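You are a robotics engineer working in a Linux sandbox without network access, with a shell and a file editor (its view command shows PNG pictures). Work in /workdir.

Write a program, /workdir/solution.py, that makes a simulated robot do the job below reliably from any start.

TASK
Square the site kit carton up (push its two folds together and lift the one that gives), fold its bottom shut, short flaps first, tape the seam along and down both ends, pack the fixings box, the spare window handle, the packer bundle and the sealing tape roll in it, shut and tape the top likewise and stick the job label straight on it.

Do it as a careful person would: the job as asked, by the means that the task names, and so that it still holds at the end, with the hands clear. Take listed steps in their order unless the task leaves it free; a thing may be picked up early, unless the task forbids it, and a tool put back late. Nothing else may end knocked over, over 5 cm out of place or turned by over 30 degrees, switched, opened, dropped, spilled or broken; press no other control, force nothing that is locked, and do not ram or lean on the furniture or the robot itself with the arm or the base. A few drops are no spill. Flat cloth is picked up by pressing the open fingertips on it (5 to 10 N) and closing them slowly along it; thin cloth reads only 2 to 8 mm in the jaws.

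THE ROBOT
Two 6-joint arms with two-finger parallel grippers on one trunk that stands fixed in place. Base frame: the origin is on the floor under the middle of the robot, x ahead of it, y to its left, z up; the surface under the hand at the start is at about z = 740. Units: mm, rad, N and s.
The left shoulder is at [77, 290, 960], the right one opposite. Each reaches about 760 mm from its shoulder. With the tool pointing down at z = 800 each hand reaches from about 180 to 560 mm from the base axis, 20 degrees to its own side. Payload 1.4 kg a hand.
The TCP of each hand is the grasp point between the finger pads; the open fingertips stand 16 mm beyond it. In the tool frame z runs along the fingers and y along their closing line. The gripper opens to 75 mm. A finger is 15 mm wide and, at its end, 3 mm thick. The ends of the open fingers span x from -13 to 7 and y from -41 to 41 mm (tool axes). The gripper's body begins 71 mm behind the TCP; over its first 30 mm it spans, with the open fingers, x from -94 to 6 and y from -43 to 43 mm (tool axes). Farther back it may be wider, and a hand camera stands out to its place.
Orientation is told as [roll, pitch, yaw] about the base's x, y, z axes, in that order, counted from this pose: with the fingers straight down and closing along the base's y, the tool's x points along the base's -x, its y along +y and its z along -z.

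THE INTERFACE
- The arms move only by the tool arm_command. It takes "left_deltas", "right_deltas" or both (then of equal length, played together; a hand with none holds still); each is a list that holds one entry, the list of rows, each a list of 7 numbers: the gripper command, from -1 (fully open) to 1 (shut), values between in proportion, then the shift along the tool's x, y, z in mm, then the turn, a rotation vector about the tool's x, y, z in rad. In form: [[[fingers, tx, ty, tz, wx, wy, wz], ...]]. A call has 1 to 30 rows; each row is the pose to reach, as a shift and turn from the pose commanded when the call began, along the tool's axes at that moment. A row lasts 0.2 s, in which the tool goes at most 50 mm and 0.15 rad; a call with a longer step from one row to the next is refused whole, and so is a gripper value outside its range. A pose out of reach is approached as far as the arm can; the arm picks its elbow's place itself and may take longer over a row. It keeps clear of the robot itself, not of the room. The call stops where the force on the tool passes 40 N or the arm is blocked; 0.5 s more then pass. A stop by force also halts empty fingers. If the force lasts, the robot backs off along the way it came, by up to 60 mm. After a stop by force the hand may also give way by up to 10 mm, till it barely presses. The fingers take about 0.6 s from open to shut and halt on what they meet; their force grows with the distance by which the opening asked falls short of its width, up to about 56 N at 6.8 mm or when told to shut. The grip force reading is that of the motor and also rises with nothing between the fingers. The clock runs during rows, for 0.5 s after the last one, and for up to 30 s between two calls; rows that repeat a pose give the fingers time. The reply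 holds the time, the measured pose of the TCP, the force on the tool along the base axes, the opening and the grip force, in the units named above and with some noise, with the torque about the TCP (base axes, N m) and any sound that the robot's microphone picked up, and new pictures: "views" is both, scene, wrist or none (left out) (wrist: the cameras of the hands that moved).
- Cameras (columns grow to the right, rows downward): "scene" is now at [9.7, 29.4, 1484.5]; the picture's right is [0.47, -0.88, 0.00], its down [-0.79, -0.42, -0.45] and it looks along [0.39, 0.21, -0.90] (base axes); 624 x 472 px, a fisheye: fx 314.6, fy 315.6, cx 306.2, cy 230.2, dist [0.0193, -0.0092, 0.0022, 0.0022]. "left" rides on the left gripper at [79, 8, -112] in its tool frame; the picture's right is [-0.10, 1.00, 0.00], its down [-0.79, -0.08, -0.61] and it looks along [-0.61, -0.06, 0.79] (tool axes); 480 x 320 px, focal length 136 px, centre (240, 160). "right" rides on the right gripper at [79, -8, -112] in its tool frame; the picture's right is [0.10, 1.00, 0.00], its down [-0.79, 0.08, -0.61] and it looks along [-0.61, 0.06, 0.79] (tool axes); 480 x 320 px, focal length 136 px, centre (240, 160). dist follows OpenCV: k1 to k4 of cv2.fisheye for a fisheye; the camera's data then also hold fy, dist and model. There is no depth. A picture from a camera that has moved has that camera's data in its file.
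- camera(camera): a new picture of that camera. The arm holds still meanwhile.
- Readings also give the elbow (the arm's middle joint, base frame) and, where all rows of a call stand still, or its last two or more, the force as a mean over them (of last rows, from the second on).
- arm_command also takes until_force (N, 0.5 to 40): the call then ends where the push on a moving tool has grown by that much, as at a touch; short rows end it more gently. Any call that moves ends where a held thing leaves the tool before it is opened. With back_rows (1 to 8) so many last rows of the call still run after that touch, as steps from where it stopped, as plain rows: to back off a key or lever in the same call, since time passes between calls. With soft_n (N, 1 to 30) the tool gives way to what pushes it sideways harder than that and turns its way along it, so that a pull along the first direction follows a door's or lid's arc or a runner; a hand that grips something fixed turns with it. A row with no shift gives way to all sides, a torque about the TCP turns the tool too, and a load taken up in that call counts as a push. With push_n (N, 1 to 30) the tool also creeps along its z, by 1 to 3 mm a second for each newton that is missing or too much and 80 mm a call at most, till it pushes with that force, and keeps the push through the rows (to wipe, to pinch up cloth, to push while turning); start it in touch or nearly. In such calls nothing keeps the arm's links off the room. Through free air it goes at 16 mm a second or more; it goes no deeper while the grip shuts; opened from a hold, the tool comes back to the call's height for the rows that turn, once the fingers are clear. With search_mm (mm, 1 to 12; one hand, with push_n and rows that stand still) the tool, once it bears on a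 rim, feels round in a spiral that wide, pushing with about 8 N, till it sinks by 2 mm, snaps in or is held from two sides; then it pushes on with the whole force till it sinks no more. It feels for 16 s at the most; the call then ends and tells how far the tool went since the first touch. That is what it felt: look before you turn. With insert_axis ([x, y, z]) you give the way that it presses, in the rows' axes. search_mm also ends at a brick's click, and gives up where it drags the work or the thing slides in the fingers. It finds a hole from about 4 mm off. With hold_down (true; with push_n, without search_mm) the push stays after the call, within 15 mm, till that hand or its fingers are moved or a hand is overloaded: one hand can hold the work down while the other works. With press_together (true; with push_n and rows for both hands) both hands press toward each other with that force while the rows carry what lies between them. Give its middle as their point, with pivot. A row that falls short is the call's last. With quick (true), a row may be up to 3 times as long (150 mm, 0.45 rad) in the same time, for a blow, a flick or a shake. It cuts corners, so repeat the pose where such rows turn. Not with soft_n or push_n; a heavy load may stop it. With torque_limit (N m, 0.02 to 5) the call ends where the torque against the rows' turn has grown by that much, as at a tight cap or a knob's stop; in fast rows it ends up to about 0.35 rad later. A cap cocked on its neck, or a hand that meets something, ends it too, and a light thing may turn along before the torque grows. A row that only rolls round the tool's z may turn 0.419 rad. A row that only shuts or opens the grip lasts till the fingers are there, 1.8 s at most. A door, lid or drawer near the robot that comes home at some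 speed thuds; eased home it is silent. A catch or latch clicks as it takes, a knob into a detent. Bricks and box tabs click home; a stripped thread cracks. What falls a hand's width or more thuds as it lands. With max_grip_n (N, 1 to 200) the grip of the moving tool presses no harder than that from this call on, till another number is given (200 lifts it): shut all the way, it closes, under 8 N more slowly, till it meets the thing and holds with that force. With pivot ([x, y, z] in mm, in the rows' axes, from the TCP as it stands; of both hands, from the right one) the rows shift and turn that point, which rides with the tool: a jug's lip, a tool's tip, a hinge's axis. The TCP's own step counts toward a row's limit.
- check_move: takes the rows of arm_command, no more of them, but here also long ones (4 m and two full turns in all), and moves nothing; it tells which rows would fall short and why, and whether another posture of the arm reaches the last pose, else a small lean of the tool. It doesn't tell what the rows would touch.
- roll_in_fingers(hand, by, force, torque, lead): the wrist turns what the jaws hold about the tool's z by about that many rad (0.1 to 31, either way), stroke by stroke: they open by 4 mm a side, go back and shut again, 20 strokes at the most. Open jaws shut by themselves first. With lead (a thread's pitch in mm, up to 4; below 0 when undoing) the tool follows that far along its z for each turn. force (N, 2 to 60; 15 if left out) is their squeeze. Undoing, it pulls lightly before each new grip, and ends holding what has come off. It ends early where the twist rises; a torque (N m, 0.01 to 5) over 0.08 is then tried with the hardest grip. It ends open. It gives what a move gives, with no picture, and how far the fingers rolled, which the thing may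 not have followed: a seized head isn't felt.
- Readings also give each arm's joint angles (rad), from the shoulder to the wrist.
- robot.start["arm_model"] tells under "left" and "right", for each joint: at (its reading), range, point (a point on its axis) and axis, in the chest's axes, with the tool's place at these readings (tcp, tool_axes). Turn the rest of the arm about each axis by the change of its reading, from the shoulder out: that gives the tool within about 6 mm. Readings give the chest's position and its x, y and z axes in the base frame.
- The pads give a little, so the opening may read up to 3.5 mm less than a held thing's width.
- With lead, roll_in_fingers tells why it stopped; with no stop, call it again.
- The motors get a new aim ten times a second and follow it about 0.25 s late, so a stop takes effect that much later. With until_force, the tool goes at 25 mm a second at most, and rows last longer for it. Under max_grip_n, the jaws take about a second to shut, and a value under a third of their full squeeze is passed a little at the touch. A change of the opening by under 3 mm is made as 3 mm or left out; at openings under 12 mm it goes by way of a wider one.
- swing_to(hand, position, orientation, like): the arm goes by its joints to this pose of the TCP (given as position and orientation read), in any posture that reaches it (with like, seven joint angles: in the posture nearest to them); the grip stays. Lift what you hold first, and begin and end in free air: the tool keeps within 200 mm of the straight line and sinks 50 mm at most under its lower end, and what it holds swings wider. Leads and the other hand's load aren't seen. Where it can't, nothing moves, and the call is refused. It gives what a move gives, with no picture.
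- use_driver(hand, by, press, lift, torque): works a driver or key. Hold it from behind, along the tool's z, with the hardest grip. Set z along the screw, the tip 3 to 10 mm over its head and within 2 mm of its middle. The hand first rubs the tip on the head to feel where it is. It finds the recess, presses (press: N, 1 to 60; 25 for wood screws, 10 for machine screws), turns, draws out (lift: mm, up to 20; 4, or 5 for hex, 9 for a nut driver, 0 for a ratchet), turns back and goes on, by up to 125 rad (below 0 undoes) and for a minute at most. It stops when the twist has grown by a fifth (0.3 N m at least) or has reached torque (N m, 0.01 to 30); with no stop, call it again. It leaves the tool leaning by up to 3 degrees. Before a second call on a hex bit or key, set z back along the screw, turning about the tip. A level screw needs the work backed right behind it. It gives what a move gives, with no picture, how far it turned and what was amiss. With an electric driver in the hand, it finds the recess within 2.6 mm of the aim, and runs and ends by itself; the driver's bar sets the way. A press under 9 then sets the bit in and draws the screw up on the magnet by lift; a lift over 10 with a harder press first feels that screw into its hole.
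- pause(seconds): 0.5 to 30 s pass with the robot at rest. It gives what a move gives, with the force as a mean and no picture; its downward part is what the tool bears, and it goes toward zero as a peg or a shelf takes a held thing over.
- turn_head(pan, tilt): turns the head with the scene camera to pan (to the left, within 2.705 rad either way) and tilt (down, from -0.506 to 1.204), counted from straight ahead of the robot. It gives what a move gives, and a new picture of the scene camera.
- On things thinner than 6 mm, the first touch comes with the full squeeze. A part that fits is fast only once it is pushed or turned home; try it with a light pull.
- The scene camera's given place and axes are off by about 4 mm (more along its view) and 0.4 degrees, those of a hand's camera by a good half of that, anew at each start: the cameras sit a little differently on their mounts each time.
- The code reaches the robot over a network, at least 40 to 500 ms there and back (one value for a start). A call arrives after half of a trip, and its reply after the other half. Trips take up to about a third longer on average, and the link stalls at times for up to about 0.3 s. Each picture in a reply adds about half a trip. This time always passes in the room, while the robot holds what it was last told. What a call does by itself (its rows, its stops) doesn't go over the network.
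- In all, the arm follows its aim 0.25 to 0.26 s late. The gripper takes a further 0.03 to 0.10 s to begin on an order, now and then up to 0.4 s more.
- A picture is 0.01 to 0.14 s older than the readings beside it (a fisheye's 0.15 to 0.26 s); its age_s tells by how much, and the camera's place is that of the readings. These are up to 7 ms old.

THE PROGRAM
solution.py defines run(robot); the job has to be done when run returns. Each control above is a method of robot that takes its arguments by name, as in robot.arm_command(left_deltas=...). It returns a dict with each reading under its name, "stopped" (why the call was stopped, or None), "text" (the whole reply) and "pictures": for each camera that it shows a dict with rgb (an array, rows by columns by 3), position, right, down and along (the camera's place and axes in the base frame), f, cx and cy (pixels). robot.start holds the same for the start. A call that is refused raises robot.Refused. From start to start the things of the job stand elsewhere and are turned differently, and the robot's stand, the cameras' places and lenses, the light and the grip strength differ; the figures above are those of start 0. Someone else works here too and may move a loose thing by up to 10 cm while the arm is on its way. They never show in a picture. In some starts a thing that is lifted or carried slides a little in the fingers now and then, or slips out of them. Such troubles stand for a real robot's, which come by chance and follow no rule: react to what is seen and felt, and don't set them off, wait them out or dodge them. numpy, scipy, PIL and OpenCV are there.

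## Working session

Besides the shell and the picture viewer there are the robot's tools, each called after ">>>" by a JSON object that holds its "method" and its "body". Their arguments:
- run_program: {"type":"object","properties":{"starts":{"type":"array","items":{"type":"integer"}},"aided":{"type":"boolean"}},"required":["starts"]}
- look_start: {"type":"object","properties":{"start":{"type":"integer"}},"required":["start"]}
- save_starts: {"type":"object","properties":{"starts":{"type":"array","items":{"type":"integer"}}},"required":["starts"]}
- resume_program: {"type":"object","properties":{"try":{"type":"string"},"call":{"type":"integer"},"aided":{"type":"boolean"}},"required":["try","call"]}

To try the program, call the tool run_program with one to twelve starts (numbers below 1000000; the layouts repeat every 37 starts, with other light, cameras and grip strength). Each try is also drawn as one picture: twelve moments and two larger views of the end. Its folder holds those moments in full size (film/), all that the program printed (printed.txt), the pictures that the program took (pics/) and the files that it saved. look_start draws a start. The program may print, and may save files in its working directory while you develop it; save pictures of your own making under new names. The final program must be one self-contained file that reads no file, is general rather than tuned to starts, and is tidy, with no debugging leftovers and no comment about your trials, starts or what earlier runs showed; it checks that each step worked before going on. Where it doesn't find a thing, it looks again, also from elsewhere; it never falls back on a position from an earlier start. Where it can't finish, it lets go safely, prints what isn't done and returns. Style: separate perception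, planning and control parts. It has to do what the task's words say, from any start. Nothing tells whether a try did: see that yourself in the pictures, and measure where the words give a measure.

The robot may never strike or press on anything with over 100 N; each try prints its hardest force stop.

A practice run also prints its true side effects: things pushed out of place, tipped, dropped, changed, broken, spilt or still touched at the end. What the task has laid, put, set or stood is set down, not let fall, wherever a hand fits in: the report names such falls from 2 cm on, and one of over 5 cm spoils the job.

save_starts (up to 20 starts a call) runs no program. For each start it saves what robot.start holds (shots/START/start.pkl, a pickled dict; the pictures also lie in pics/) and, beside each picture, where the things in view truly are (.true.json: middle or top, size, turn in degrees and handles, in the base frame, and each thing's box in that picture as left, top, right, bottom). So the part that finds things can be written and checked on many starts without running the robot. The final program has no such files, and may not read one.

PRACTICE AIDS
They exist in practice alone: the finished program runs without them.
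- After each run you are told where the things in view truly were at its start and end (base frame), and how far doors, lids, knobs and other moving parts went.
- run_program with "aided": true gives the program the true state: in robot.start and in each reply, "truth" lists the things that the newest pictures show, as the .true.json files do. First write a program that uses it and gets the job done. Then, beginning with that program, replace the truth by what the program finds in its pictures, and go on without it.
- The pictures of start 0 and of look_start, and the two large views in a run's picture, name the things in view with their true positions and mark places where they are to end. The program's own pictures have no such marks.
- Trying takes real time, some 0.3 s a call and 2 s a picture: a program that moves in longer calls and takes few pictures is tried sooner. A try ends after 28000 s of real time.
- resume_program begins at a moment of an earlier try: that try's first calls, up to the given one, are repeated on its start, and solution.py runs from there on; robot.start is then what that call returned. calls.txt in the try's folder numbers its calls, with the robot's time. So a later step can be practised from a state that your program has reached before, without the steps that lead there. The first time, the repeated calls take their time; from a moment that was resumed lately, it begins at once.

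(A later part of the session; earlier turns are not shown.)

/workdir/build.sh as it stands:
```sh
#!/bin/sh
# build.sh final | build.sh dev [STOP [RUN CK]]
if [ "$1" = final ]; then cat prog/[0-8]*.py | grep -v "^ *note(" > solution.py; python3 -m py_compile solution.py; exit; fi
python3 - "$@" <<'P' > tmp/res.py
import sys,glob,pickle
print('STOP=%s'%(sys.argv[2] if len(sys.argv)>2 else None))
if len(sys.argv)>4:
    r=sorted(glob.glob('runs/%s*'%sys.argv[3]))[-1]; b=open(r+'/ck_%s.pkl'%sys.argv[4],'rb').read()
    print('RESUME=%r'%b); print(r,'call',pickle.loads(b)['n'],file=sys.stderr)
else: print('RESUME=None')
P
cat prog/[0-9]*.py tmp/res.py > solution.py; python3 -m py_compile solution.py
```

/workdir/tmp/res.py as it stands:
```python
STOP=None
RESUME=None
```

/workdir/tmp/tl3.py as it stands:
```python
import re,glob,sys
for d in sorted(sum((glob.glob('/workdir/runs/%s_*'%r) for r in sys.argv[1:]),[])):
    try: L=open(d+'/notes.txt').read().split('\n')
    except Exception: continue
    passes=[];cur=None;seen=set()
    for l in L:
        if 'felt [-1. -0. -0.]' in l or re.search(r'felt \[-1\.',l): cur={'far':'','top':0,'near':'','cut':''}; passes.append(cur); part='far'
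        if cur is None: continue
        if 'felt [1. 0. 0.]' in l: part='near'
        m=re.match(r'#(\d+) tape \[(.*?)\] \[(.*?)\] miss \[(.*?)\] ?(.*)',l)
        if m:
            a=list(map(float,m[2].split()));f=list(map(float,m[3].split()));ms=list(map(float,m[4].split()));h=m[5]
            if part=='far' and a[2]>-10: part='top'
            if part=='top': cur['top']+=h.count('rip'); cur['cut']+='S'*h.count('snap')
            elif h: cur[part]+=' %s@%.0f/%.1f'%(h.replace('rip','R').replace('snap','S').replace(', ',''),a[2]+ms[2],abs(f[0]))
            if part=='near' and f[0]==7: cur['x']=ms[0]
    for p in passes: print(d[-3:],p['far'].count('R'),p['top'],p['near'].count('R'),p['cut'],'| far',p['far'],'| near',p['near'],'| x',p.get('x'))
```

>>> {"method": "run_program", "body": {"starts": [778,779,781,783,784,786,787,788,790,791,792,793]}}

```text
start 778: the program ran to its end; ended at 1554 s after 725 calls; force stops 0; side effects: none; picture: runs/108_start778/film.png
truly, at the start (base frame, mm): site kit carton middle [480.0, -70.0, 742.0], turned -103.0 degrees; fixings box middle [315.0, 66.0, 756.0], turned 29.0 degrees; site kit carton inside top [439.0, -61.0, 818.0], turned -103.0 degrees; spare window handle middle [502.0, 311.0, 749.0], turned 83.0 degrees; packer bundle middle [262.0, 224.0, 752.0], turned 74.0 degrees; sealing tape roll middle [438.0, 157.0, 750.0], turned 148.0 degrees; job label middle [602.0, 171.0, 815.0], turned -109.0 degrees; site kit carton back bottom flap middle [362.0, -196.0, 751.0], turned to 0.0 degrees (shut 90.0, open 0.0); site kit carton front bottom flap middle [396.0, -51.0, 742.0], turned to 0.0 degrees (shut 90.0, open 0.0); site kit carton left bottom flap middle [408.0, -17.0,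 748.0], turned to 0.0 degrees (shut 90.0, open 0.0); site kit carton back wall middle [446.0, -216.0, 751.0], turned to 178.0 degrees (shut 90.0, open 0.0); site kit carton left wall middle [488.0, -36.0, 748.0], turned to 2.0 degrees (shut 90.0, open 0.0); site kit carton back top flap middle [530.0, -236.0, 751.0], turned to 0.0 degrees (shut 90.0, open 0.0); site kit carton left top flap middle [569.0, -55.0, 748.0], turned to 0.0 degrees (shut 90.0, open 0.0); leaflet middle [733.0, -158.0, 873.0], turned -88.0 degrees
truly, at the end (base frame, mm): site kit carton middle [455.0, 441.0, 790.0], turned -93.0 degrees; fixings box middle [405.0, 435.0, 763.0], turned 88.0 degrees; site kit carton inside top [379.0, 444.0, 748.0], turned -93.0 degrees; spare window handle middle [347.0, 424.0, 756.0], turned 89.0 degrees; packer bundle middle [335.0, 488.0, 759.0], turned -95.0 degrees; sealing tape roll middle [270.0, 306.0, 750.0], turned 122.0 degrees; job label middle [602.0, 171.0, 815.0], turned -109.0 degrees; site kit carton back top flap middle [301.0, 441.0, 876.0], turned to -1.4 degrees (shut 90.0, open 0.0); site kit carton left top flap middle [384.0, 554.0, 872.0], turned to -1.4 degrees (shut 90.0, open 0.0); site kit carton back wall middle [302.0, 441.0, 790.0], turned to 92.5 degrees (shut 90.0, open 0.0); site kit carton left wall middle [384.0, 553.0, 790.0], turned to 87.5 degrees (shut 90.0, open 0.0); site kit carton left bottom flap middle [383.0, 514.0, 745.0], turned to 89.7 degrees (shut 90.0, open 0.0); site kit carton right top flap middle [374.0, 329.0, 872.0], turned to 0.1 degrees (shut 90.0, open 0.0); site kit carton front top flap middle [455.0, 441.0, 876.0], turned to 1.1 degrees (shut 90.0, open 0.0); red tape gun middle [414.0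, -599.0, 769.0], turned 37.0 degrees; site kit carton right wall middle [373.0, 329.0, 790.0], turned to 87.5 degrees (shut 90.0, open 0.0)
truly, parts that move: site kit carton back bottom flap turns from 90 (shut) to 0 (open) degrees: 0 at the start, -7.7 to 90.2 on the way, 90 at the end; site kit carton front bottom flap turns from 90 (shut) to 0 (open) degrees: 0 at the start, -2 to 90.3 on the way, 90 at the end; site kit carton left bottom flap turns from 90 (shut) to 0 (open) degrees: 0 at the start, 0 to 145.8 on the way, 89.7 at the end; site kit carton back wall turns from 90 (shut) to 0 (open) degrees: 178 at the start, 45 to 178 on the way, 92.5 at the end; site kit carton left wall turns from 90 (shut) to 0 (open) degrees: 2 at the start, 2 to 135 on the way, 87.5 at the end; site kit carton back top flap turns from 90 (shut) to 0 (open) degrees: 0 at the start, -1.4 to 2.9 on the way, -1.4 at the end; site kit carton left top flap turns from 90 (shut) to 0 (open) degrees: 0 at the start, -1.4 to 3.5 on the way, -1.4 at the end; site kit carton front top flap turns from 90 (shut) to 0 (open) degrees: 0 at the start, -0.6 to 4.3 on the way, 1.1 at the end
Trouble: stopped in row 24 (right hand): the held thing left the tool; the commanded pose is now the measured one.
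Trouble: the left hand falls short (the arm can't take that pose from this posture).
Trouble: no hold is found for the carton.
Trouble: no hold is found for the carton.
Trouble: no hold is found for the carton.
Trouble: no hold is found for the carton.
#725 FAILED in 10 pack the packer bundle Trouble('no hold is found for the carton')
  File "solution.py", line 3310, in attempt

start 779: the program ran to its end; ended at 2450 s after 1047 calls; force stops 0; side effects: none; picture: runs/108_start779/film.png
truly, at the start (base frame, mm): fixings box middle [452.0, -3.0, 756.0], turned 96.0 degrees; site kit carton inside top [446.0, -278.0, 818.0], turned -106.0 degrees; spare window handle middle [436.0, 196.0, 749.0], turned -125.0 degrees; packer bundle middle [585.0, -119.0, 752.0], turned -153.0 degrees; sealing tape roll middle [341.0, -33.0, 750.0], turned -51.0 degrees; job label middle [633.0, 48.0, 815.0], turned -55.0 degrees; site kit carton front bottom flap middle [404.0, -266.0, 742.0], turned to 0.0 degrees (shut 90.0, open 0.0); site kit carton left bottom flap middle [418.0, -233.0, 748.0], turned to 0.0 degrees (shut 90.0, open 0.0); site kit carton back bottom flap middle [362.0, -410.0, 751.0], turned to 0.0 degrees (shut 90.0, open 0.0); site kit carton left wall middle [497.0, -256.0, 748.0], turned to 2.0 degrees (shut 90.0, open 0.0); site kit carton back wall middle [445.0, -434.0, 751.0], turned to 178.0 degrees (shut 90.0, open 0.0); site kit carton left top flap middle [576.0, -279.0, 748.0], turned to 0.0 degrees (shut 90.0, open 0.0); site kit carton back top flap middle [528.0, -458.0, 751.0], turned to 0.0 degrees (shut 90.0, open 0.0); red tape gun middle [433.0, -625.0, 769.0], turned 9.0 degrees
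truly, at the end (base frame, mm): sealing tape roll middle [412.0, -158.0, 789.0], turned -70.0 degrees; job label middle [408.0, -168.0, 842.0], turned -116.0 degrees; red tape gun middle [427.0, -622.0, 769.0], turned 9.0 degrees
truly, parts that move: site kit carton front bottom flap turns from 90 (shut) to 0 (open) degrees: 0 at the start, -1.6 to 90.3 on the way, 90 at the end; site kit carton left bottom flap turns from 90 (shut) to 0 (open) degrees: 0 at the start, 0 to 145.8 on the way, 89.7 at the end; site kit carton back bottom flap turns from 90 (shut) to 0 (open) degrees: 0 at the start, -7.4 to 89.8 on the way, 89.8 at the end; site kit carton left wall turns from 90 (shut) to 0 (open) degrees: 2 at the start, 2 to 134.3 on the way, 89.5 at the end; site kit carton back wall turns from 90 (shut) to 0 (open) degrees: 178 at the start, 45.7 to 178 on the way, 90.5 at the end; site kit carton left top flap turns from 90 (shut) to 0 (open) degrees: 0 at the start, -0.1 to 143.8 on the way, 89.8 at the end; site kit carton back top flap turns from 90 (shut) to 0 (open) degrees: 0 at the start, -0.6 to 88.8 on the way, 88.2 at the end; site kit carton front top flap turns from 90 (shut) to 0 (open) degrees: 0 at the start, -1 to 90.3 on the way, 90.1 at the end
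Trouble: the window handle has been moved.
Trouble: stopped in row 27 (right hand): the held thing left the tool; the commanded pose is now the measured one.
#1047 ended after 18 put the tape gun back

start 781: the program ran to its end; ended at 2119 s after 918 calls; force stops 0; side effects: none; picture: runs/108_start781/film.png
truly, at the start (base frame, mm): fixings box middle [346.0, 26.0, 756.0], turned 19.0 degrees; site kit carton inside top [485.0, -124.0, 818.0], turned -83.0 degrees; spare window handle middle [453.0, 103.0, 749.0], turned -98.0 degrees; packer bundle middle [586.0, 239.0, 752.0], turned -13.0 degrees; sealing tape roll middle [355.0, 289.0, 750.0], turned 1.0 degrees; job label middle [600.0, 111.0, 815.0], turned -115.0 degrees; site kit carton left bottom flap middle [441.0, -94.0, 748.0], turned to 0.0 degrees (shut 90.0, open 0.0); site kit carton front bottom flap middle [441.0, -130.0, 742.0], turned to 0.0 degrees (shut 90.0, open 0.0); site kit carton back bottom flap middle [459.0, -278.0, 751.0], turned to 0.0 degrees (shut 90.0, open 0.0); site kit carton left wall middle [523.0, -84.0, 748.0], turned to 2.0 degrees (shut 90.0, open 0.0); site kit carton back wall middle [545.0, -268.0, 751.0], turned to 178.0 degrees (shut 90.0, open 0.0); site kit carton left top flap middle [605.0, -75.0, 748.0], turned to 0.0 degrees (shut 90.0, open 0.0); site kit carton back top flap middle [631.0, -258.0, 751.0], turned to 0.0 degrees (shut 90.0, open 0.0)
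truly, at the end (base frame, mm): site kit carton middle [404.0, -110.0, 790.0], turned 160.0 degrees; fixings box middle [417.0, -62.0, 763.0], turned -22.0 degrees; sealing tape roll middle [429.0, -52.0, 789.0], turned -21.0 degrees; job label middle [445.0, -11.0, 840.0], turned -112.0 degrees; red tape gun middle [434.0, -553.0, 769.0], turned 12.0 degrees
truly, parts that move: site kit carton left bottom flap turns from 90 (shut) to 0 (open) degrees: 0 at the start, 0 to 144.7 on the way, 89.7 at the end; site kit carton front bottom flap turns from 90 (shut) to 0 (open) degrees: 0 at the start, -1.5 to 90.4 on the way, 90.1 at the end; site kit carton back bottom flap turns from 90 (shut) to 0 (open) degrees: 0 at the start, -8.5 to 90.1 on the way, 90 at the end; site kit carton left wall turns from 90 (shut) to 0 (open) degrees: 2 at the start, 2 to 135 on the way, 89.6 at the end; site kit carton back wall turns from 90 (shut) to 0 (open) degrees: 178 at the start, 45 to 178 on the way, 90.5 at the end; site kit carton left top flap turns from 90 (shut) to 0 (open) degrees: 0 at the start, -0.2 to 144.2 on the way, 89.7 at the end; site kit carton back top flap turns from 90 (shut) to 0 (open) degrees: 0 at the start, -0.5 to 89.9 on the way, 89.9 at the end; site kit carton front top flap turns from 90 (shut) to 0 (open) degrees: 0 at the start, 0 to 90.3 on the way, 90 at the end
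#918 ended after 18 put the tape gun back

start 783: the program ran to its end; ended at 2273 s after 940 calls; force stops 0; side effects: none; picture: runs/108_start783/film.png
truly, at the start (base frame, mm): fixings box middle [438.0, 247.0, 756.0], turned -5.0 degrees; site kit carton inside top [514.0, -187.0, 818.0], turned -104.0 degrees; spare window handle middle [557.0, 12.0, 749.0], turned 23.0 degrees; packer bundle middle [428.0, 18.0, 752.0], turned -71.0 degrees; sealing tape roll middle [490.0, 125.0, 750.0], turned 110.0 degrees; job label middle [594.0, 171.0, 815.0], turned -68.0 degrees; site kit carton front bottom flap middle [471.0, -176.0, 742.0], turned to 0.0 degrees (shut 90.0, open 0.0); site kit carton left bottom flap middle [483.0, -143.0, 748.0], turned to 0.0 degrees (shut 90.0, open 0.0); site kit carton back bottom flap middle [435.0, -321.0, 751.0], turned to 0.0 degrees (shut 90.0, open 0.0); site kit carton left wall middle [563.0, -163.0, 748.0], turned to 2.0 degrees (shut 90.0, open 0.0); site kit carton back wall middle [518.0, -342.0, 751.0], turned to 178.0 degrees (shut 90.0, open 0.0); site kit carton left top flap middle [643.0, -182.0, 748.0], turned to 0.0 degrees (shut 90.0, open 0.0); site kit carton back top flap middle [602.0, -363.0, 751.0], turned to 0.0 degrees (shut 90.0, open 0.0)
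truly, at the end (base frame, mm): sealing tape roll middle [434.0, -104.0, 789.0], turned -131.0 degrees; job label middle [434.0, -48.0, 841.0], turned -94.0 degrees
truly, parts that move: site kit carton front bottom flap turns from 90 (shut) to 0 (open) degrees: 0 at the start, -1 to 90.3 on the way, 90 at the end; site kit carton left bottom flap turns from 90 (shut) to 0 (open) degrees: 0 at the start, 0 to 146.6 on the way, 89.7 at the end; site kit carton back bottom flap turns from 90 (shut) to 0 (open) degrees: 0 at the start, -6.9 to 90 on the way, 90 at the end; site kit carton left wall turns from 90 (shut) to 0 (open) degrees: 2 at the start, 2 to 135 on the way, 87.6 at the end; site kit carton back wall turns from 90 (shut) to 0 (open) degrees: 178 at the start, 45 to 178 on the way, 90.5 at the end; site kit carton left top flap turns from 90 (shut) to 0 (open) degrees: 0 at the start, -0.7 to 144.2 on the way, 87.5 at the end; site kit carton back top flap turns from 90 (shut) to 0 (open) degrees: 0 at the start, -0.5 to 90 on the way, 90 at the end; site kit carton front top flap turns from 90 (shut) to 0 (open) degrees: 0 at the start, -1.4 to 90.3 on the way, 90 at the end
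#940 ended after 18 put the tape gun back

start 784: the program ran to its end; ended at 2220 s after 1033 calls; force stops 0; side effects: none; picture: runs/108_start784/film.png
truly, at the start (base frame, mm): fixings box middle [514.0, 23.0, 756.0], turned 47.0 degrees; site kit carton inside top [460.0, -277.0, 818.0], turned 26.0 degrees; spare window handle middle [380.0, 291.0, 749.0], turned -179.0 degrees; packer bundle middle [509.0, 171.0, 752.0], turned -42.0 degrees; sealing tape roll middle [374.0, 71.0, 750.0], turned -166.0 degrees; job label middle [657.0, 30.0, 815.0], turned -87.0 degrees; site kit carton left top flap middle [374.0, -180.0, 748.0], turned to 0.0 degrees (shut 90.0, open 0.0); site kit carton left wall middle [410.0, -255.0, 748.0], turned to 2.0 degrees (shut 90.0, open 0.0); site kit carton front top flap middle [404.0, -162.0, 742.0], turned to 0.0 degrees (shut 90.0, open 0.0); site kit carton left bottom flap middle [446.0, -329.0, 748.0], turned to 0.0 degrees (shut 90.0, open 0.0); site kit carton front bottom flap middle [480.0, -317.0, 742.0], turned to 0.0 degrees (shut 90.0, open 0.0); site kit carton back top flap middle [539.0, -96.0, 751.0], turned to 0.0 degrees (shut 90.0, open 0.0); site kit carton back wall middle [576.0, -173.0, 751.0], turned to 178.0 degrees (shut 90.0, open 0.0); site kit carton back bottom flap middle [614.0, -251.0, 751.0], turned to 0.0 degrees (shut 90.0, open 0.0); site kit carton right top flap middle [572.0, -84.0, 744.0], turned to -0.0 degrees (shut 90.0, open 0.0)
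truly, at the end (base frame, mm): site kit carton middle [388.0, -103.0, 790.0], turned 155.0 degrees; sealing tape roll middle [416.0, -48.0, 789.0], turned 171.0 degrees; job label middle [435.0, -2.0, 840.0], turned -116.0 degrees
truly, parts that move: site kit carton left top flap turns from 90 (shut) to 0 (open) degrees: 0 at the start, -0.5 to 144.2 on the way, 87.5 at the end; site kit carton left wall turns from 90 (shut) to 0 (open) degrees: 2 at the start, 2 to 135 on the way, 87.5 at the end; site kit carton front top flap turns from 90 (shut) to 0 (open) degrees: 0 at the start, -1.5 to 90.3 on the way, 90 at the end; site kit carton left bottom flap turns from 90 (shut) to 0 (open) degrees: 0 at the start, 0 to 148.8 on the way, 89.7 at the end; site kit carton front bottom flap turns from 90 (shut) to 0 (open) degrees: 0 at the start, -1.5 to 90.3 on the way, 90.1 at the end; site kit carton back top flap turns from 90 (shut) to 0 (open) degrees: 0 at the start, -0.5 to 90 on the way, 90 at the end; site kit carton back wall turns from 90 (shut) to 0 (open) degrees: 178 at the start, 45 to 178 on the way, 90.5 at the end; site kit carton back bottom flap turns from 90 (shut) to 0 (open) degrees: 0 at the start, -8.7 to 89.8 on the way, 89.8 at the end
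Trouble: the window handle is not in the jaws.
Trouble: stopped in row 4 (left hand): the held thing left the tool; the commanded pose is now the measured one.
#1033 ended after 18 put the tape gun back

start 786: the program ran to its end; ended at 2230 s after 927 calls; force stops 0; side effects: none; picture: runs/108_start786/film.png
truly, at the start (base frame, mm): fixings box middle [407.0, 90.0, 756.0], turned -100.0 degrees; site kit carton inside top [507.0, -156.0, 818.0], turned -129.0 degrees; spare window handle middle [600.0, -23.0, 749.0], turned 0.0 degrees; packer bundle middle [315.0, 175.0, 752.0], turned 73.0 degrees; sealing tape roll middle [403.0, 255.0, 750.0], turned -78.0 degrees; job label middle [556.0, 96.0, 815.0], turned -97.0 degrees; site kit carton back bottom flap middle [379.0, -245.0, 751.0], turned to 0.0 degrees (shut 90.0, open 0.0); site kit carton right bottom flap middle [360.0, -275.0, 744.0], turned to -0.0 degrees (shut 90.0, open 0.0); site kit carton front bottom flap middle [473.0, -128.0, 742.0], turned to 0.0 degrees (shut 90.0, open 0.0); site kit carton left bottom flap middle [498.0, -103.0, 748.0], turned to 0.0 degrees (shut 90.0, open 0.0); site kit carton back wall middle [446.0, -299.0, 751.0], turned to 178.0 degrees (shut 90.0, open 0.0); site kit carton left wall middle [562.0, -155.0, 748.0], turned to 2.0 degrees (shut 90.0, open 0.0); site kit carton back top flap middle [513.0, -353.0, 751.0], turned to 0.0 degrees (shut 90.0, open 0.0); site kit carton left top flap middle [626.0, -207.0, 748.0], turned to 0.0 degrees (shut 90.0, open 0.0); label feeder middle [581.0, 93.0, 777.0], turned -97.0 degrees
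truly, at the end (base frame, mm): site kit carton middle [421.0, -149.0, 790.0], turned 157.0 degrees; sealing tape roll middle [446.0, -96.0, 789.0], turned -99.0 degrees; job label middle [463.0, -47.0, 840.0], turned -115.0 degrees
truly, parts that move: site kit carton back bottom flap turns from 90 (shut) to 0 (open) degrees: 0 at the start, -8.4 to 90 on the way, 90 at the end; site kit carton right bottom flap turns from 90 (shut) to 0 (open) degrees: -0 at the start, -0 to 149.7 on the way, 89.7 at the end; site kit carton front bottom flap turns from 90 (shut) to 0 (open) degrees: 0 at the start, 0 to 90.3 on the way, 90 at the end; site kit carton left bottom flap turns from 90 (shut) to 0 (open) degrees: 0 at the start, 0 to 148.4 on the way, 89.7 at the end; site kit carton back wall turns from 90 (shut) to 0 (open) degrees: 178 at the start, 45 to 178 on the way, 90.4 at the end; site kit carton left wall turns from 90 (shut) to 0 (open) degrees: 2 at the start, 2 to 135 on the way, 88 at the end; site kit carton back top flap turns from 90 (shut) to 0 (open) degrees: 0 at the start, -0.4 to 90 on the way, 90 at the end; site kit carton left top flap turns from 90 (shut) to 0 (open) degrees: 0 at the start, -0.1 to 139.1 on the way, 87 at the end
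#927 ended after 18 put the tape gun back

start 787: the program ran to its end; ended at 2176 s after 971 calls; force stops 0; side effects: none; picture: runs/108_start787/film.png
truly, at the start (base frame, mm): site kit carton middle [488.0, -149.0, 742.0], turned -85.0 degrees; fixings box middle [413.0, 76.0, 756.0], turned 142.0 degrees; site kit carton inside top [446.0, -152.0, 818.0], turned -85.0 degrees; spare window handle middle [538.0, 229.0, 749.0], turned -115.0 degrees; packer bundle middle [565.0, 47.0, 752.0], turned -173.0 degrees; sealing tape roll middle [409.0, 235.0, 750.0], turned 126.0 degrees; job label middle [698.0, 167.0, 815.0], turned -103.0 degrees; site kit carton left bottom flap middle [403.0, -121.0, 748.0], turned to 0.0 degrees (shut 90.0, open 0.0); site kit carton front bottom flap middle [402.0, -156.0, 742.0], turned to 0.0 degrees (shut 90.0, open 0.0); site kit carton left wall middle [485.0, -114.0, 748.0], turned to 2.0 degrees (shut 90.0, open 0.0); site kit carton back bottom flap middle [416.0, -306.0, 751.0], turned to 0.0 degrees (shut 90.0, open 0.0); site kit carton left top flap middle [567.0, -106.0, 748.0], turned to 0.0 degrees (shut 90.0, open 0.0); site kit carton back wall middle [502.0, -298.0, 751.0], turned to 178.0 degrees (shut 90.0, open 0.0); site kit carton back top flap middle [588.0, -290.0, 751.0], turned to 0.0 degrees (shut 90.0, open 0.0)
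truly, at the end (base frame, mm): site kit carton middle [429.0, -133.0, 790.0], turned 158.0 degrees; sealing tape roll middle [453.0, -83.0, 789.0], turned 107.0 degrees; job label middle [471.0, -32.0, 840.0], turned -112.0 degrees
truly, parts that move: site kit carton left bottom flap turns from 90 (shut) to 0 (open) degrees: 0 at the start, 0 to 148.8 on the way, 89.7 at the end; site kit carton front bottom flap turns from 90 (shut) to 0 (open) degrees: 0 at the start, -2.3 to 90.3 on the way, 90 at the end; site kit carton left wall turns from 90 (shut) to 0 (open) degrees: 2 at the start, 2 to 135 on the way, 87.5 at the end; site kit carton back bottom flap turns from 90 (shut) to 0 (open) degrees: 0 at the start, -7.7 to 90.1 on the way, 90 at the end; site kit carton left top flap turns from 90 (shut) to 0 (open) degrees: 0 at the start, 0 to 144.2 on the way, 89.8 at the end; site kit carton back wall turns from 90 (shut) to 0 (open) degrees: 178 at the start, 45 to 178 on the way, 90.4 at the end; site kit carton back top flap turns from 90 (shut) to 0 (open) degrees: 0 at the start, -0.4 to 90.1 on the way, 90.1 at the end; site kit carton front top flap turns from 90 (shut) to 0 (open) degrees: 0 at the start, -0.9 to 90.3 on the way, 90.1 at the end
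Trouble: the carton has been moved.
Trouble: stopped in row 12 (right hand): the held thing left the tool; the commanded pose is now the measured one.
#971 ended after 18 put the tape gun back

start 788: the program ran to its end; ended at 2448 s after 982 calls; force stops 0; side effects: none; picture: runs/108_start788/film.png
truly, at the start (base frame, mm): site kit carton middle [516.0, -266.0, 742.0], turned -66.0 degrees; fixings box middle [587.0, -21.0, 756.0], turned -55.0 degrees; site kit carton inside top [478.0, -283.0, 818.0], turned -66.0 degrees; spare window handle middle [540.0, 174.0, 749.0], turned 96.0 degrees; packer bundle middle [417.0, -29.0, 752.0], turned 63.0 degrees; sealing tape roll middle [417.0, 115.0, 750.0], turned -149.0 degrees; job label middle [729.0, 16.0, 815.0], turned -62.0 degrees; site kit carton left bottom flap middle [426.0, -268.0, 748.0], turned to 0.0 degrees (shut 90.0, open 0.0); site kit carton front bottom flap middle [437.0, -301.0, 742.0], turned to 0.0 degrees (shut 90.0, open 0.0); site kit carton left wall middle [501.0, -234.0, 748.0], turned to 2.0 degrees (shut 90.0, open 0.0); site kit carton back bottom flap middle [499.0, -438.0, 751.0], turned to 0.0 degrees (shut 90.0, open 0.0); site kit carton left top flap middle [576.0, -199.0, 748.0], turned to 0.0 degrees (shut 90.0, open 0.0); site kit carton front top flap middle [595.0, -230.0, 742.0], turned to 0.0 degrees (shut 90.0, open 0.0); site kit carton back wall middle [578.0, -402.0, 751.0], turned to 178.0 degrees (shut 90.0, open 0.0); site kit carton back top flap middle [657.0, -366.0, 751.0], turned to 0.0 degrees (shut 90.0, open 0.0)
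truly, at the end (base frame, mm): sealing tape roll middle [466.0, -150.0, 789.0], turned 87.0 degrees; job label middle [488.0, -97.0, 840.0], turned -117.0 degrees
truly, parts that move: site kit carton left bottom flap turns from 90 (shut) to 0 (open) degrees: 0 at the start, 0 to 143.9 on the way, 89.7 at the end; site kit carton front bottom flap turns from 90 (shut) to 0 (open) degrees: 0 at the start, -0.3 to 90.3 on the way, 90 at the end; site kit carton left wall turns from 90 (shut) to 0 (open) degrees: 2 at the start, 2 to 135 on the way, 88.2 at the end; site kit carton back bottom flap turns from 90 (shut) to 0 (open) degrees: 0 at the start, -6.9 to 90.3 on the way, 90 at the end; site kit carton left top flap turns from 90 (shut) to 0 (open) degrees: 0 at the start, -12.7 to 142.9 on the way, 87.1 at the end; site kit carton front top flap turns from 90 (shut) to 0 (open) degrees: 0 at the start, -1.8 to 90.3 on the way, 90 at the end; site kit carton back wall turns from 90 (shut) to 0 (open) degrees: 178 at the start, 45 to 178 on the way, 90.6 at the end; site kit carton back top flap turns from 90 (shut) to 0 (open) degrees: 0 at the start, -1.3 to 90.2 on the way, 90.1 at the end
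#982 ended after 18 put the tape gun back

start 790: the program ran to its end; ended at 2348 s after 909 calls; force stops 0; side effects: none; picture: runs/108_start790/film.png
truly, at the start (base frame, mm): site kit carton middle [474.0, -98.0, 742.0], turned -60.0 degrees; fixings box middle [555.0, 131.0, 756.0], turned -176.0 degrees; site kit carton inside top [438.0, -119.0, 818.0], turned -60.0 degrees; spare window handle middle [620.0, 258.0, 749.0], turned -99.0 degrees; packer bundle middle [521.0, 229.0, 752.0], turned -25.0 degrees; sealing tape roll middle [451.0, 398.0, 750.0], turned 102.0 degrees; job label middle [727.0, 245.0, 815.0], turned -87.0 degrees; site kit carton left bottom flap middle [386.0, -109.0, 748.0], turned to 0.0 degrees (shut 90.0, open 0.0); site kit carton front bottom flap middle [400.0, -141.0, 742.0], turned to 0.0 degrees (shut 90.0, open 0.0); site kit carton left wall middle [457.0, -67.0, 748.0], turned to 2.0 degrees (shut 90.0, open 0.0); site kit carton left top flap middle [528.0, -26.0, 748.0], turned to 0.0 degrees (shut 90.0, open 0.0); site kit carton front top flap middle [549.0, -54.0, 742.0], turned to 0.0 degrees (shut 90.0, open 0.0); site kit carton back bottom flap middle [475.0, -271.0, 751.0], turned to 0.0 degrees (shut 90.0, open 0.0); site kit carton back wall middle [550.0, -227.0, 751.0], turned to 178.0 degrees (shut 90.0, open 0.0); site kit carton back top flap middle [624.0, -184.0, 751.0], turned to 0.0 degrees (shut 90.0, open 0.0)
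truly, at the end (base frame, mm): site kit carton middle [423.0, -108.0, 790.0], turned 159.0 degrees; sealing tape roll middle [446.0, -55.0, 789.0], turned 85.0 degrees; job label middle [460.0, -9.0, 840.0], turned -111.0 degrees
truly, parts that move: site kit carton left bottom flap turns from 90 (shut) to 0 (open) degrees: 0 at the start, 0 to 144.8 on the way, 89.7 at the end; site kit carton front bottom flap turns from 90 (shut) to 0 (open) degrees: 0 at the start, -1.7 to 90.3 on the way, 90.1 at the end; site kit carton left wall turns from 90 (shut) to 0 (open) degrees: 2 at the start, 2 to 135 on the way, 87.6 at the end; site kit carton left top flap turns from 90 (shut) to 0 (open) degrees: 0 at the start, 0 to 144.2 on the way, 87.5 at the end; site kit carton front top flap turns from 90 (shut) to 0 (open) degrees: 0 at the start, -1.6 to 90.3 on the way, 90 at the end; site kit carton back bottom flap turns from 90 (shut) to 0 (open) degrees: 0 at the start, -7.4 to 89.7 on the way, 89.6 at the end; site kit carton back wall turns from 90 (shut) to 0 (open) degrees: 178 at the start, 45 to 178 on the way, 90.5 at the end; site kit carton back top flap turns from 90 (shut) to 0 (open) degrees: 0 at the start, -0.8 to 90 on the way, 90 at the end
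#909 ended after 18 put the tape gun back

start 791: the program ran to its end; ended at 2156 s after 915 calls; force stops 0; side effects: none; picture: runs/108_start791/film.png
truly, at the start (base frame, mm): site kit carton middle [392.0, -208.0, 742.0], turned -88.0 degrees; fixings box middle [288.0, 57.0, 756.0], turned 165.0 degrees; site kit carton inside top [350.0, -210.0, 818.0], turned -88.0 degrees; spare window handle middle [444.0, 104.0, 749.0], turned 49.0 degrees; packer bundle middle [366.0, 273.0, 752.0], turned 38.0 degrees; sealing tape roll middle [319.0, 155.0, 750.0], turned 68.0 degrees; job label middle [563.0, 73.0, 815.0], turned -97.0 degrees; site kit carton left bottom flap middle [309.0, -176.0, 748.0], turned to 0.0 degrees (shut 90.0, open 0.0); site kit carton left wall middle [391.0, -173.0, 748.0], turned to 2.0 degrees (shut 90.0, open 0.0); site kit carton front bottom flap middle [306.0, -211.0, 742.0], turned to 0.0 degrees (shut 90.0, open 0.0); site kit carton left top flap middle [473.0, -170.0, 748.0], turned to 0.0 degrees (shut 90.0, open 0.0); site kit carton front top flap middle [479.0, -205.0, 742.0], turned to 0.0 degrees (shut 90.0, open 0.0); site kit carton back bottom flap middle [312.0, -361.0, 751.0], turned to 0.0 degrees (shut 90.0, open 0.0); site kit carton back wall middle [398.0, -358.0, 751.0], turned to 178.0 degrees (shut 90.0, open 0.0); site kit carton back top flap middle [484.0, -355.0, 751.0], turned to 0.0 degrees (shut 90.0, open 0.0); label feeder middle [589.0, 70.0, 777.0], turned -97.0 degrees
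truly, at the end (base frame, mm): sealing tape roll middle [445.0, -128.0, 789.0], turned 48.0 degrees; job label middle [460.0, -76.0, 840.0], turned -114.0 degrees; red tape gun middle [419.0, -625.0, 769.0], turned 1.0 degrees
truly, parts that move: site kit carton left bottom flap turns from 90 (shut) to 0 (open) degrees: 0 at the start, 0 to 146.4 on the way, 89.7 at the end; site kit carton left wall turns from 90 (shut) to 0 (open) degrees: 2 at the start, 2 to 135 on the way, 87.5 at the end; site kit carton front bottom flap turns from 90 (shut) to 0 (open) degrees: 0 at the start, -2.5 to 90.3 on the way, 90 at the end; site kit carton left top flap turns from 90 (shut) to 0 (open) degrees: 0 at the start, -0.6 to 144.2 on the way, 87.5 at the end; site kit carton front top flap turns from 90 (shut) to 0 (open) degrees: 0 at the start, 0 to 90.3 on the way, 90 at the end; site kit carton back bottom flap turns from 90 (shut) to 0 (open) degrees: 0 at the start, -7.4 to 90.2 on the way, 90 at the end; site kit carton back wall turns from 90 (shut) to 0 (open) degrees: 178 at the start, 45 to 178 on the way, 90.5 at the end; site kit carton back top flap turns from 90 (shut) to 0 (open) degrees: 0 at the start, -0.3 to 89.8 on the way, 89.8 at the end
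#915 ended after 18 put the tape gun back

start 792: the program ran to its end; ended at 2357 s after 960 calls; force stops 0; side effects: none; picture: runs/108_start792/film.png
truly, at the start (base frame, mm): fixings box middle [602.0, -21.0, 756.0], turned -34.0 degrees; site kit carton inside top [482.0, -200.0, 818.0], turned -98.0 degrees; spare window handle middle [582.0, 172.0, 749.0], turned 98.0 degrees; packer bundle middle [460.0, 80.0, 752.0], turned -176.0 degrees; sealing tape roll middle [412.0, 234.0, 750.0], turned -54.0 degrees; job label middle [720.0, 67.0, 815.0], turned -84.0 degrees; site kit carton left bottom flap middle [447.0, -160.0, 748.0], turned to 0.0 degrees (shut 90.0, open 0.0); site kit carton front bottom flap middle [438.0, -194.0, 742.0], turned to 0.0 degrees (shut 90.0, open 0.0); site kit carton left wall middle [528.0, -171.0, 748.0], turned to 2.0 degrees (shut 90.0, open 0.0); site kit carton back bottom flap middle [417.0, -342.0, 751.0], turned to 0.0 degrees (shut 90.0, open 0.0); site kit carton back wall middle [503.0, -354.0, 751.0], turned to 178.0 degrees (shut 90.0, open 0.0); site kit carton left top flap middle [610.0, -183.0, 748.0], turned to 0.0 degrees (shut 90.0, open 0.0); site kit carton back top flap middle [588.0, -366.0, 751.0], turned to 0.0 degrees (shut 90.0, open 0.0)
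truly, at the end (base frame, mm): site kit carton middle [425.0, -129.0, 790.0], turned 158.0 degrees; sealing tape roll middle [453.0, -81.0, 789.0], turned -61.0 degrees; job label middle [438.0, -87.0, 841.0], turned -113.0 degrees
truly, parts that move: site kit carton left bottom flap turns from 90 (shut) to 0 (open) degrees: 0 at the start, 0 to 142.5 on the way, 89.7 at the end; site kit carton front bottom flap turns from 90 (shut) to 0 (open) degrees: 0 at the start, -1.7 to 90.4 on the way, 90.1 at the end; site kit carton left wall turns from 90 (shut) to 0 (open) degrees: 2 at the start, 2 to 135 on the way, 88.6 at the end; site kit carton back bottom flap turns from 90 (shut) to 0 (open) degrees: 0 at the start, -7.6 to 89.9 on the way, 89.9 at the end; site kit carton back wall turns from 90 (shut) to 0 (open) degrees: 178 at the start, 45 to 178 on the way, 91.3 at the end; site kit carton left top flap turns from 90 (shut) to 0 (open) degrees: 0 at the start, -10.2 to 140.9 on the way, 87.9 at the end; site kit carton back top flap turns from 90 (shut) to 0 (open) degrees: 0 at the start, -1.2 to 89.6 on the way, 89.5 at the end; site kit carton front top flap turns from 90 (shut) to 0 (open) degrees: 0 at the start, -0.5 to 90.3 on the way, 90.1 at the end
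Trouble: stopped in row 5 (left hand): the held thing left the tool; the commanded pose is now the measured one.
#960 ended after 18 put the tape gun back

start 793: the program ran to its end; ended at 2604 s after 937 calls; force stops 1, the hardest at 40 N; side effects: none; picture: runs/108_start793/film.png
truly, at the start (base frame, mm): site kit carton middle [446.0, -276.0, 742.0], turned -68.0 degrees; fixings box middle [353.0, -41.0, 756.0], turned 102.0 degrees; site kit carton inside top [407.0, -292.0, 818.0], turned -68.0 degrees; spare window handle middle [483.0, 122.0, 749.0], turned -103.0 degrees; packer bundle middle [363.0, 88.0, 752.0], turned -105.0 degrees; sealing tape roll middle [363.0, 216.0, 750.0], turned 28.0 degrees; job label middle [619.0, 101.0, 815.0], turned -106.0 degrees; site kit carton left bottom flap middle [356.0, -275.0, 748.0], turned to 0.0 degrees (shut 90.0, open 0.0); site kit carton left wall middle [432.0, -244.0, 748.0], turned to 2.0 degrees (shut 90.0, open 0.0); site kit carton front bottom flap middle [366.0, -309.0, 742.0], turned to 0.0 degrees (shut 90.0, open 0.0); site kit carton left top flap middle [509.0, -213.0, 748.0], turned to 0.0 degrees (shut 90.0, open 0.0); site kit carton front top flap middle [526.0, -244.0, 742.0], turned to 0.0 degrees (shut 90.0, open 0.0); site kit carton back bottom flap middle [422.0, -448.0, 751.0], turned to 0.0 degrees (shut 90.0, open 0.0); site kit carton back wall middle [502.0, -415.0, 751.0], turned to 178.0 degrees (shut 90.0, open 0.0); site kit carton back top flap middle [582.0, -383.0, 751.0], turned to 0.0 degrees (shut 90.0, open 0.0)
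truly, at the end (base frame, mm): site kit carton middle [410.0, -117.0, 790.0], turned 158.0 degrees; sealing tape roll middle [437.0, -68.0, 789.0], turned 7.0 degrees; job label middle [431.0, -83.0, 840.0], turned -114.0 degrees
truly, parts that move: site kit carton left bottom flap turns from 90 (shut) to 0 (open) degrees: 0 at the start, 0 to 145.5 on the way, 89.7 at the end; site kit carton left wall turns from 90 (shut) to 0 (open) degrees: 2 at the start, 2 to 135 on the way, 89 at the end; site kit carton front bottom flap turns from 90 (shut) to 0 (open) degrees: 0 at the start, -1.3 to 90.3 on the way, 90 at the end; site kit carton left top flap turns from 90 (shut) to 0 (open) degrees: 0 at the start, -2.3 to 136.4 on the way, 87 at the end; site kit carton front top flap turns from 90 (shut) to 0 (open) degrees: 0 at the start, -1.4 to 90.3 on the way, 90.1 at the end; site kit carton back bottom flap turns from 90 (shut) to 0 (open) degrees: 0 at the start, -7.8 to 89.7 on the way, 89.7 at the end; site kit carton back wall turns from 90 (shut) to 0 (open) degrees: 178 at the start, 45 to 178 on the way, 90.1 at the end; site kit carton back top flap turns from 90 (shut) to 0 (open) degrees: 0 at the start, -0.5 to 89.5 on the way, 89.4 at the end
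Trouble: stopped in row 7 (right hand): the force on the tool passed its limit at 40 N (the readings are from after the stop); the commanded pose is now the measured one.
#937 ended after 18 put the tape gun back
```

```bash
cd /workdir; ./build.sh final; python3 tmp/tl3.py 108 | cut -c1-200; awk '/== 9 pack/,0' runs/108_start778/notes.txt | grep -v " find " | head -40 | cut -c1-250; grep -B8 -A3 TROUBLE runs/108_start793/notes.txt | cut -c1-200
```

```text
778 3 11 3  | far  R@-61/4.5 R@-54/7.0 R@-33/7.0 | near  R@-22/5.0 R@-38/5.0 R@-51/5.0 S@-66/5.0 | x None
779 3 12 3  | far  R@-61/4.5 R@-43/7.0 R@-32/7.0 | near  R@-20/5.0 R@-31/5.0 R@-53/5.0 S@-65/5.0 | x None
779 3 12 3  | far  R@-58/4.5 R@-50/7.0 R@-26/7.0 | near  R@-21/5.0 R@-32/5.0 R@-52/5.0 S@-54/5.0 | x None
781 4 11 3  | far  R@-64/7.0 R@-53/7.0 R@-32/7.0 R@-10/7.0 | near  R@-19/5.0 R@-32/5.0 R@-53/5.0 S@-65/5.0 | x None
781 3 12 3  | far  R@-60/4.5 R@-47/7.0 R@-25/7.0 | near  R@-21/5.0 R@-32/5.0 R@-52/5.0 S@-53/5.0 | x None
783 4 10 3  | far  R@-62/4.5 R@-54/7.0 R@-33/7.0 R@-11/3.0 | near  R@-19/5.0 R@-32/5.0 R@-52/5.0 S@-66/5.0 | x None
783 4 10 3  | far  R@-61/4.5 R@-46/7.0 R@-26/7.0 R@-6/3.0 | near  R@-20/5.0 R@-29/5.0 R@-52/5.0 S@-57/5.0 | x None
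784 3 9 2  | far  R@-54/7.0 R@-41/7.0 R@-23/7.0 | near  R@-32/5.0 R@-51/8.0 S@-72/5.0 | x 11.5
784 3 11 5  | far  R@-60/4.5 R@-47/7.0 R@-26/7.0 | near  R@-20/5.0 R@-30/5.0 R@-50/5.0 SRSR@-57/5.0 S@-55/5.0 | x None
786 4 11 3  | far  R@-62/4.5 R@-46/7.0 R@-23/7.0 R@-11/3.0 | near  R@-23/5.0 R@-29/5.0 R@-51/5.0 S@-65/5.0 | x None
786 3 10 4  | far  R@-60/4.5 R@-44/7.0 R@-28/7.0 | near  R@-19/5.0 R@-30/5.0 R@-53/5.0 SR@-57/5.0 S@-56/5.0 | x None
787 3 12 3  | far  R@-62/7.0 R@-44/7.0 R@-24/7.0 | near  R@-22/5.0 R@-30/5.0 R@-53/5.0 S@-65/5.0 | x None
787 3 11 4  | far  R@-59/4.5 R@-47/7.0 R@-27/7.0 | near  R@-20/5.0 R@-30/5.0 R@-53/5.0 SR@-56/5.0 S@-56/5.0 | x None
788 4 11 3  | far  R@-61/4.5 R@-54/7.0 R@-32/7.0 R@-12/3.0 | near  R@-25/5.0 R@-30/5.0 R@-52/5.0 S@-65/5.0 | x None
788 3 12 3  | far  R@-59/4.5 R@-48/7.0 R@-26/7.0 | near  R@-19/5.0 R@-30/5.0 R@-54/5.0 S@-56/5.0 | x None
790 3 11 4  | far  R@-59/4.5 R@-44/7.0 R@-25/7.0 | near  R@-18/5.0 R@-42/5.0 R@-54/5.0 S@-67/5.0 R@0/0.0 | x None
790 4 11 5  | far  R@-61/4.5 SR@-61/7.0 R@-43/7.0 R@-26/7.0 | near  R@-17/5.0 R@-31/5.0 R@-52/5.0 SRSR@-58/5.0 S@-57/5.0 | x None
791 3 11 3  | far  R@-62/4.5 R@-45/7.0 R@-26/7.0 | near  R@-21/5.0 R@-31/5.0 R@-52/5.0 S@-64/5.0 | x None
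791 4 10 3  | far  R@-59/4.5 R@-46/7.0 R@-27/7.0 R@-7/3.0 | near  R@-21/3.0 R@-29/5.0 R@-53/5.0 S@-56/5.0 | x None
792 3 11 3  | far  R@-55/7.0 R@-43/7.0 R@-24/7.0 | near  R@-21/5.0 R@-30/5.0 R@-52/5.0 S@-63/5.0 | x None
792 3 10 3  | far  R@-59/4.5 R@-49/7.0 R@-25/7.0 | near  R@-21/5.0 R@-31/5.0 R@-51/5.0 S@-55/5.0 | x None
793 4 11 3  | far  R@-61/4.5 R@-45/7.0 R@-34/7.0 R@-9/3.0 | near  R@-25/5.0 R@-40/5.0 R@-52/5.0 S@-66/5.0 | x None
793 3 11 3  | far  R@-59/4.5 R@-48/7.0 R@-28/7.0 | near  R@-21/5.0 R@-31/5.0 R@-53/5.0 S@-54/5.0 | x None
#642 == 9 pack the window handle cpu 0.87 clock 1431.70
#645 look [('leaf', [746.0, -152.0, 0.0]), ('cart', [368.0, 0.0, -20.0]), ('labe', [605.0, 172.0, -19.0]), ('pack', [440.0, 400.0, 6.0]), ('seal', [303.0, 266.0, -4.0]), ('tape', [420.0, -598.0, 37.0])]
#648 confirm packer bundle left [ 0.9 -2.5 -0.1] 0.49 69
#649 confirm packer bundle [ 0.  -0.4  0.2] [] 0.83 35
#656 grip packer bundle 28.20 [ 0.6 -1.5 -0.3]
#661 confirm carton [-0.4  0.1 -0.1] [-1.  -1.4  3.4  1.4] 0.97 117
#669 set 28.20 [-2.5  1.   1.8]
#670 short left Shortfall(row=1, why="the arm can't take that pose from this posture", mm=0.0, rad=0.105)
#670 TROUBLE the left hand falls short (the arm can't take that pose from this posture)
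#673 resync left [-1.9  0.4 -5.5 11.5 -3.5  0.8]
#686 look [('leaf', [746.0, -152.0, 0.0]), ('cart', [381.0, 444.0, -93.0]), ('labe', [605.0, 172.0, -18.0]), ('seal', [271.0, 307.0, 0.0]), ('tape', [420.0, -598.0, 37.0])]
#686 TROUBLE no hold is found for the carton
#699 look [('leaf', [746.0, -152.0, 0.0]), ('cart', [381.0, 445.0, -92.0]), ('labe', [605.0, 172.0, -19.0]), ('seal', [272.0, 307.0, -0.0]), ('tape', [420.0, -597.0, 37.0])]
#699 TROUBLE no hold is found for the carton
#712 look [('leaf', [746.0, -152.0, 0.0]), ('cart', [381.0, 446.0, -93.0]), ('labe', [605.0, 172.0, -19.0]), ('seal', [272.0, 307.0, 0.0]), ('tape', [420.0, -597.0, 37.0])]
#712 TROUBLE no hold is found for the carton
#725 look [('leaf', [746.0, -152.0, 0.0]), ('cart', [381.0, 446.0, -92.0]), ('labe', [605.0, 172.0, -18.0]), ('seal', [272.0, 307.0, 0.0]), ('tape', [420.0, -598.0, 37.0])]
#725 TROUBLE no hold is found for the carton
#725 FAILED in 10 pack the packer bundle Trouble('no hold is found for the carton')
#725 Traceback (most recent call last):
  File "solution.py", line 3389, in run
    SPY.step=name; t0=time.process_time(); job.attempt(step,TRIES); note('== %d %s'%(k,name),'cpu',time.process_time()-t0,'clock',job.arms.reply['clock'])
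                                           ~~~~~~~~~~~^^^^^^^^^^^^
  File "solution.py", line 3310, in attempt
    raise Trouble(troubles[-1]) from None
<run_path>.Trouble: no hold is found for the carton

#142 look [('leaf', [838.0, -173.0, 6.0]), ('cart', [421.0, -231.0, -76.0]), ('tape', [543.0, -595.0, 25.0]), ('labe', [626.0, 109.0, -15.0]), ('fixi', [328.0, 379.0, 8.0]), ('wind', [468.0, 400.0, 7.
#146 confirm carton [-0.2  0.3  0.2] [2.] 1.00 142
#147 follow {'left': [-6.0, 13.0, 1.0], 'right': [-1.0, -4.0, -0.0]}
#148 follow {'left': [-2.0, 9.0, 2.0], 'right': [1.0, -8.0, -3.0]}
#148 folds {'left': array([-109.1,   -0.1,    5.2]), 'right': array([258.4,  -0.8,  -1.6])}
#149 follow {'left': [0.0, -3.0, 2.0], 'right': [2.0, 5.0, 7.0]}
#150 follow {'left': [-1.0, 4.0, -2.0], 'right': [20.0, -37.0, 10.0]}
#150 span 363.42
#151 TROUBLE stopped in row 7 (right hand): the force on the tool passed its limit at 40 N (the readings are from after the stop); the commanded pose is now the measured one
#152 resync left [-0.9 -1.1 -0.1 -0.2 -1.4 -0.1]
#155 resync right [ 0.  -0.1  0.  -1.7  3.  -0.1]
#158 find carton 0 [ 404.  -192.   -74.7] [17.2] 1.00 0.78 152 0
```

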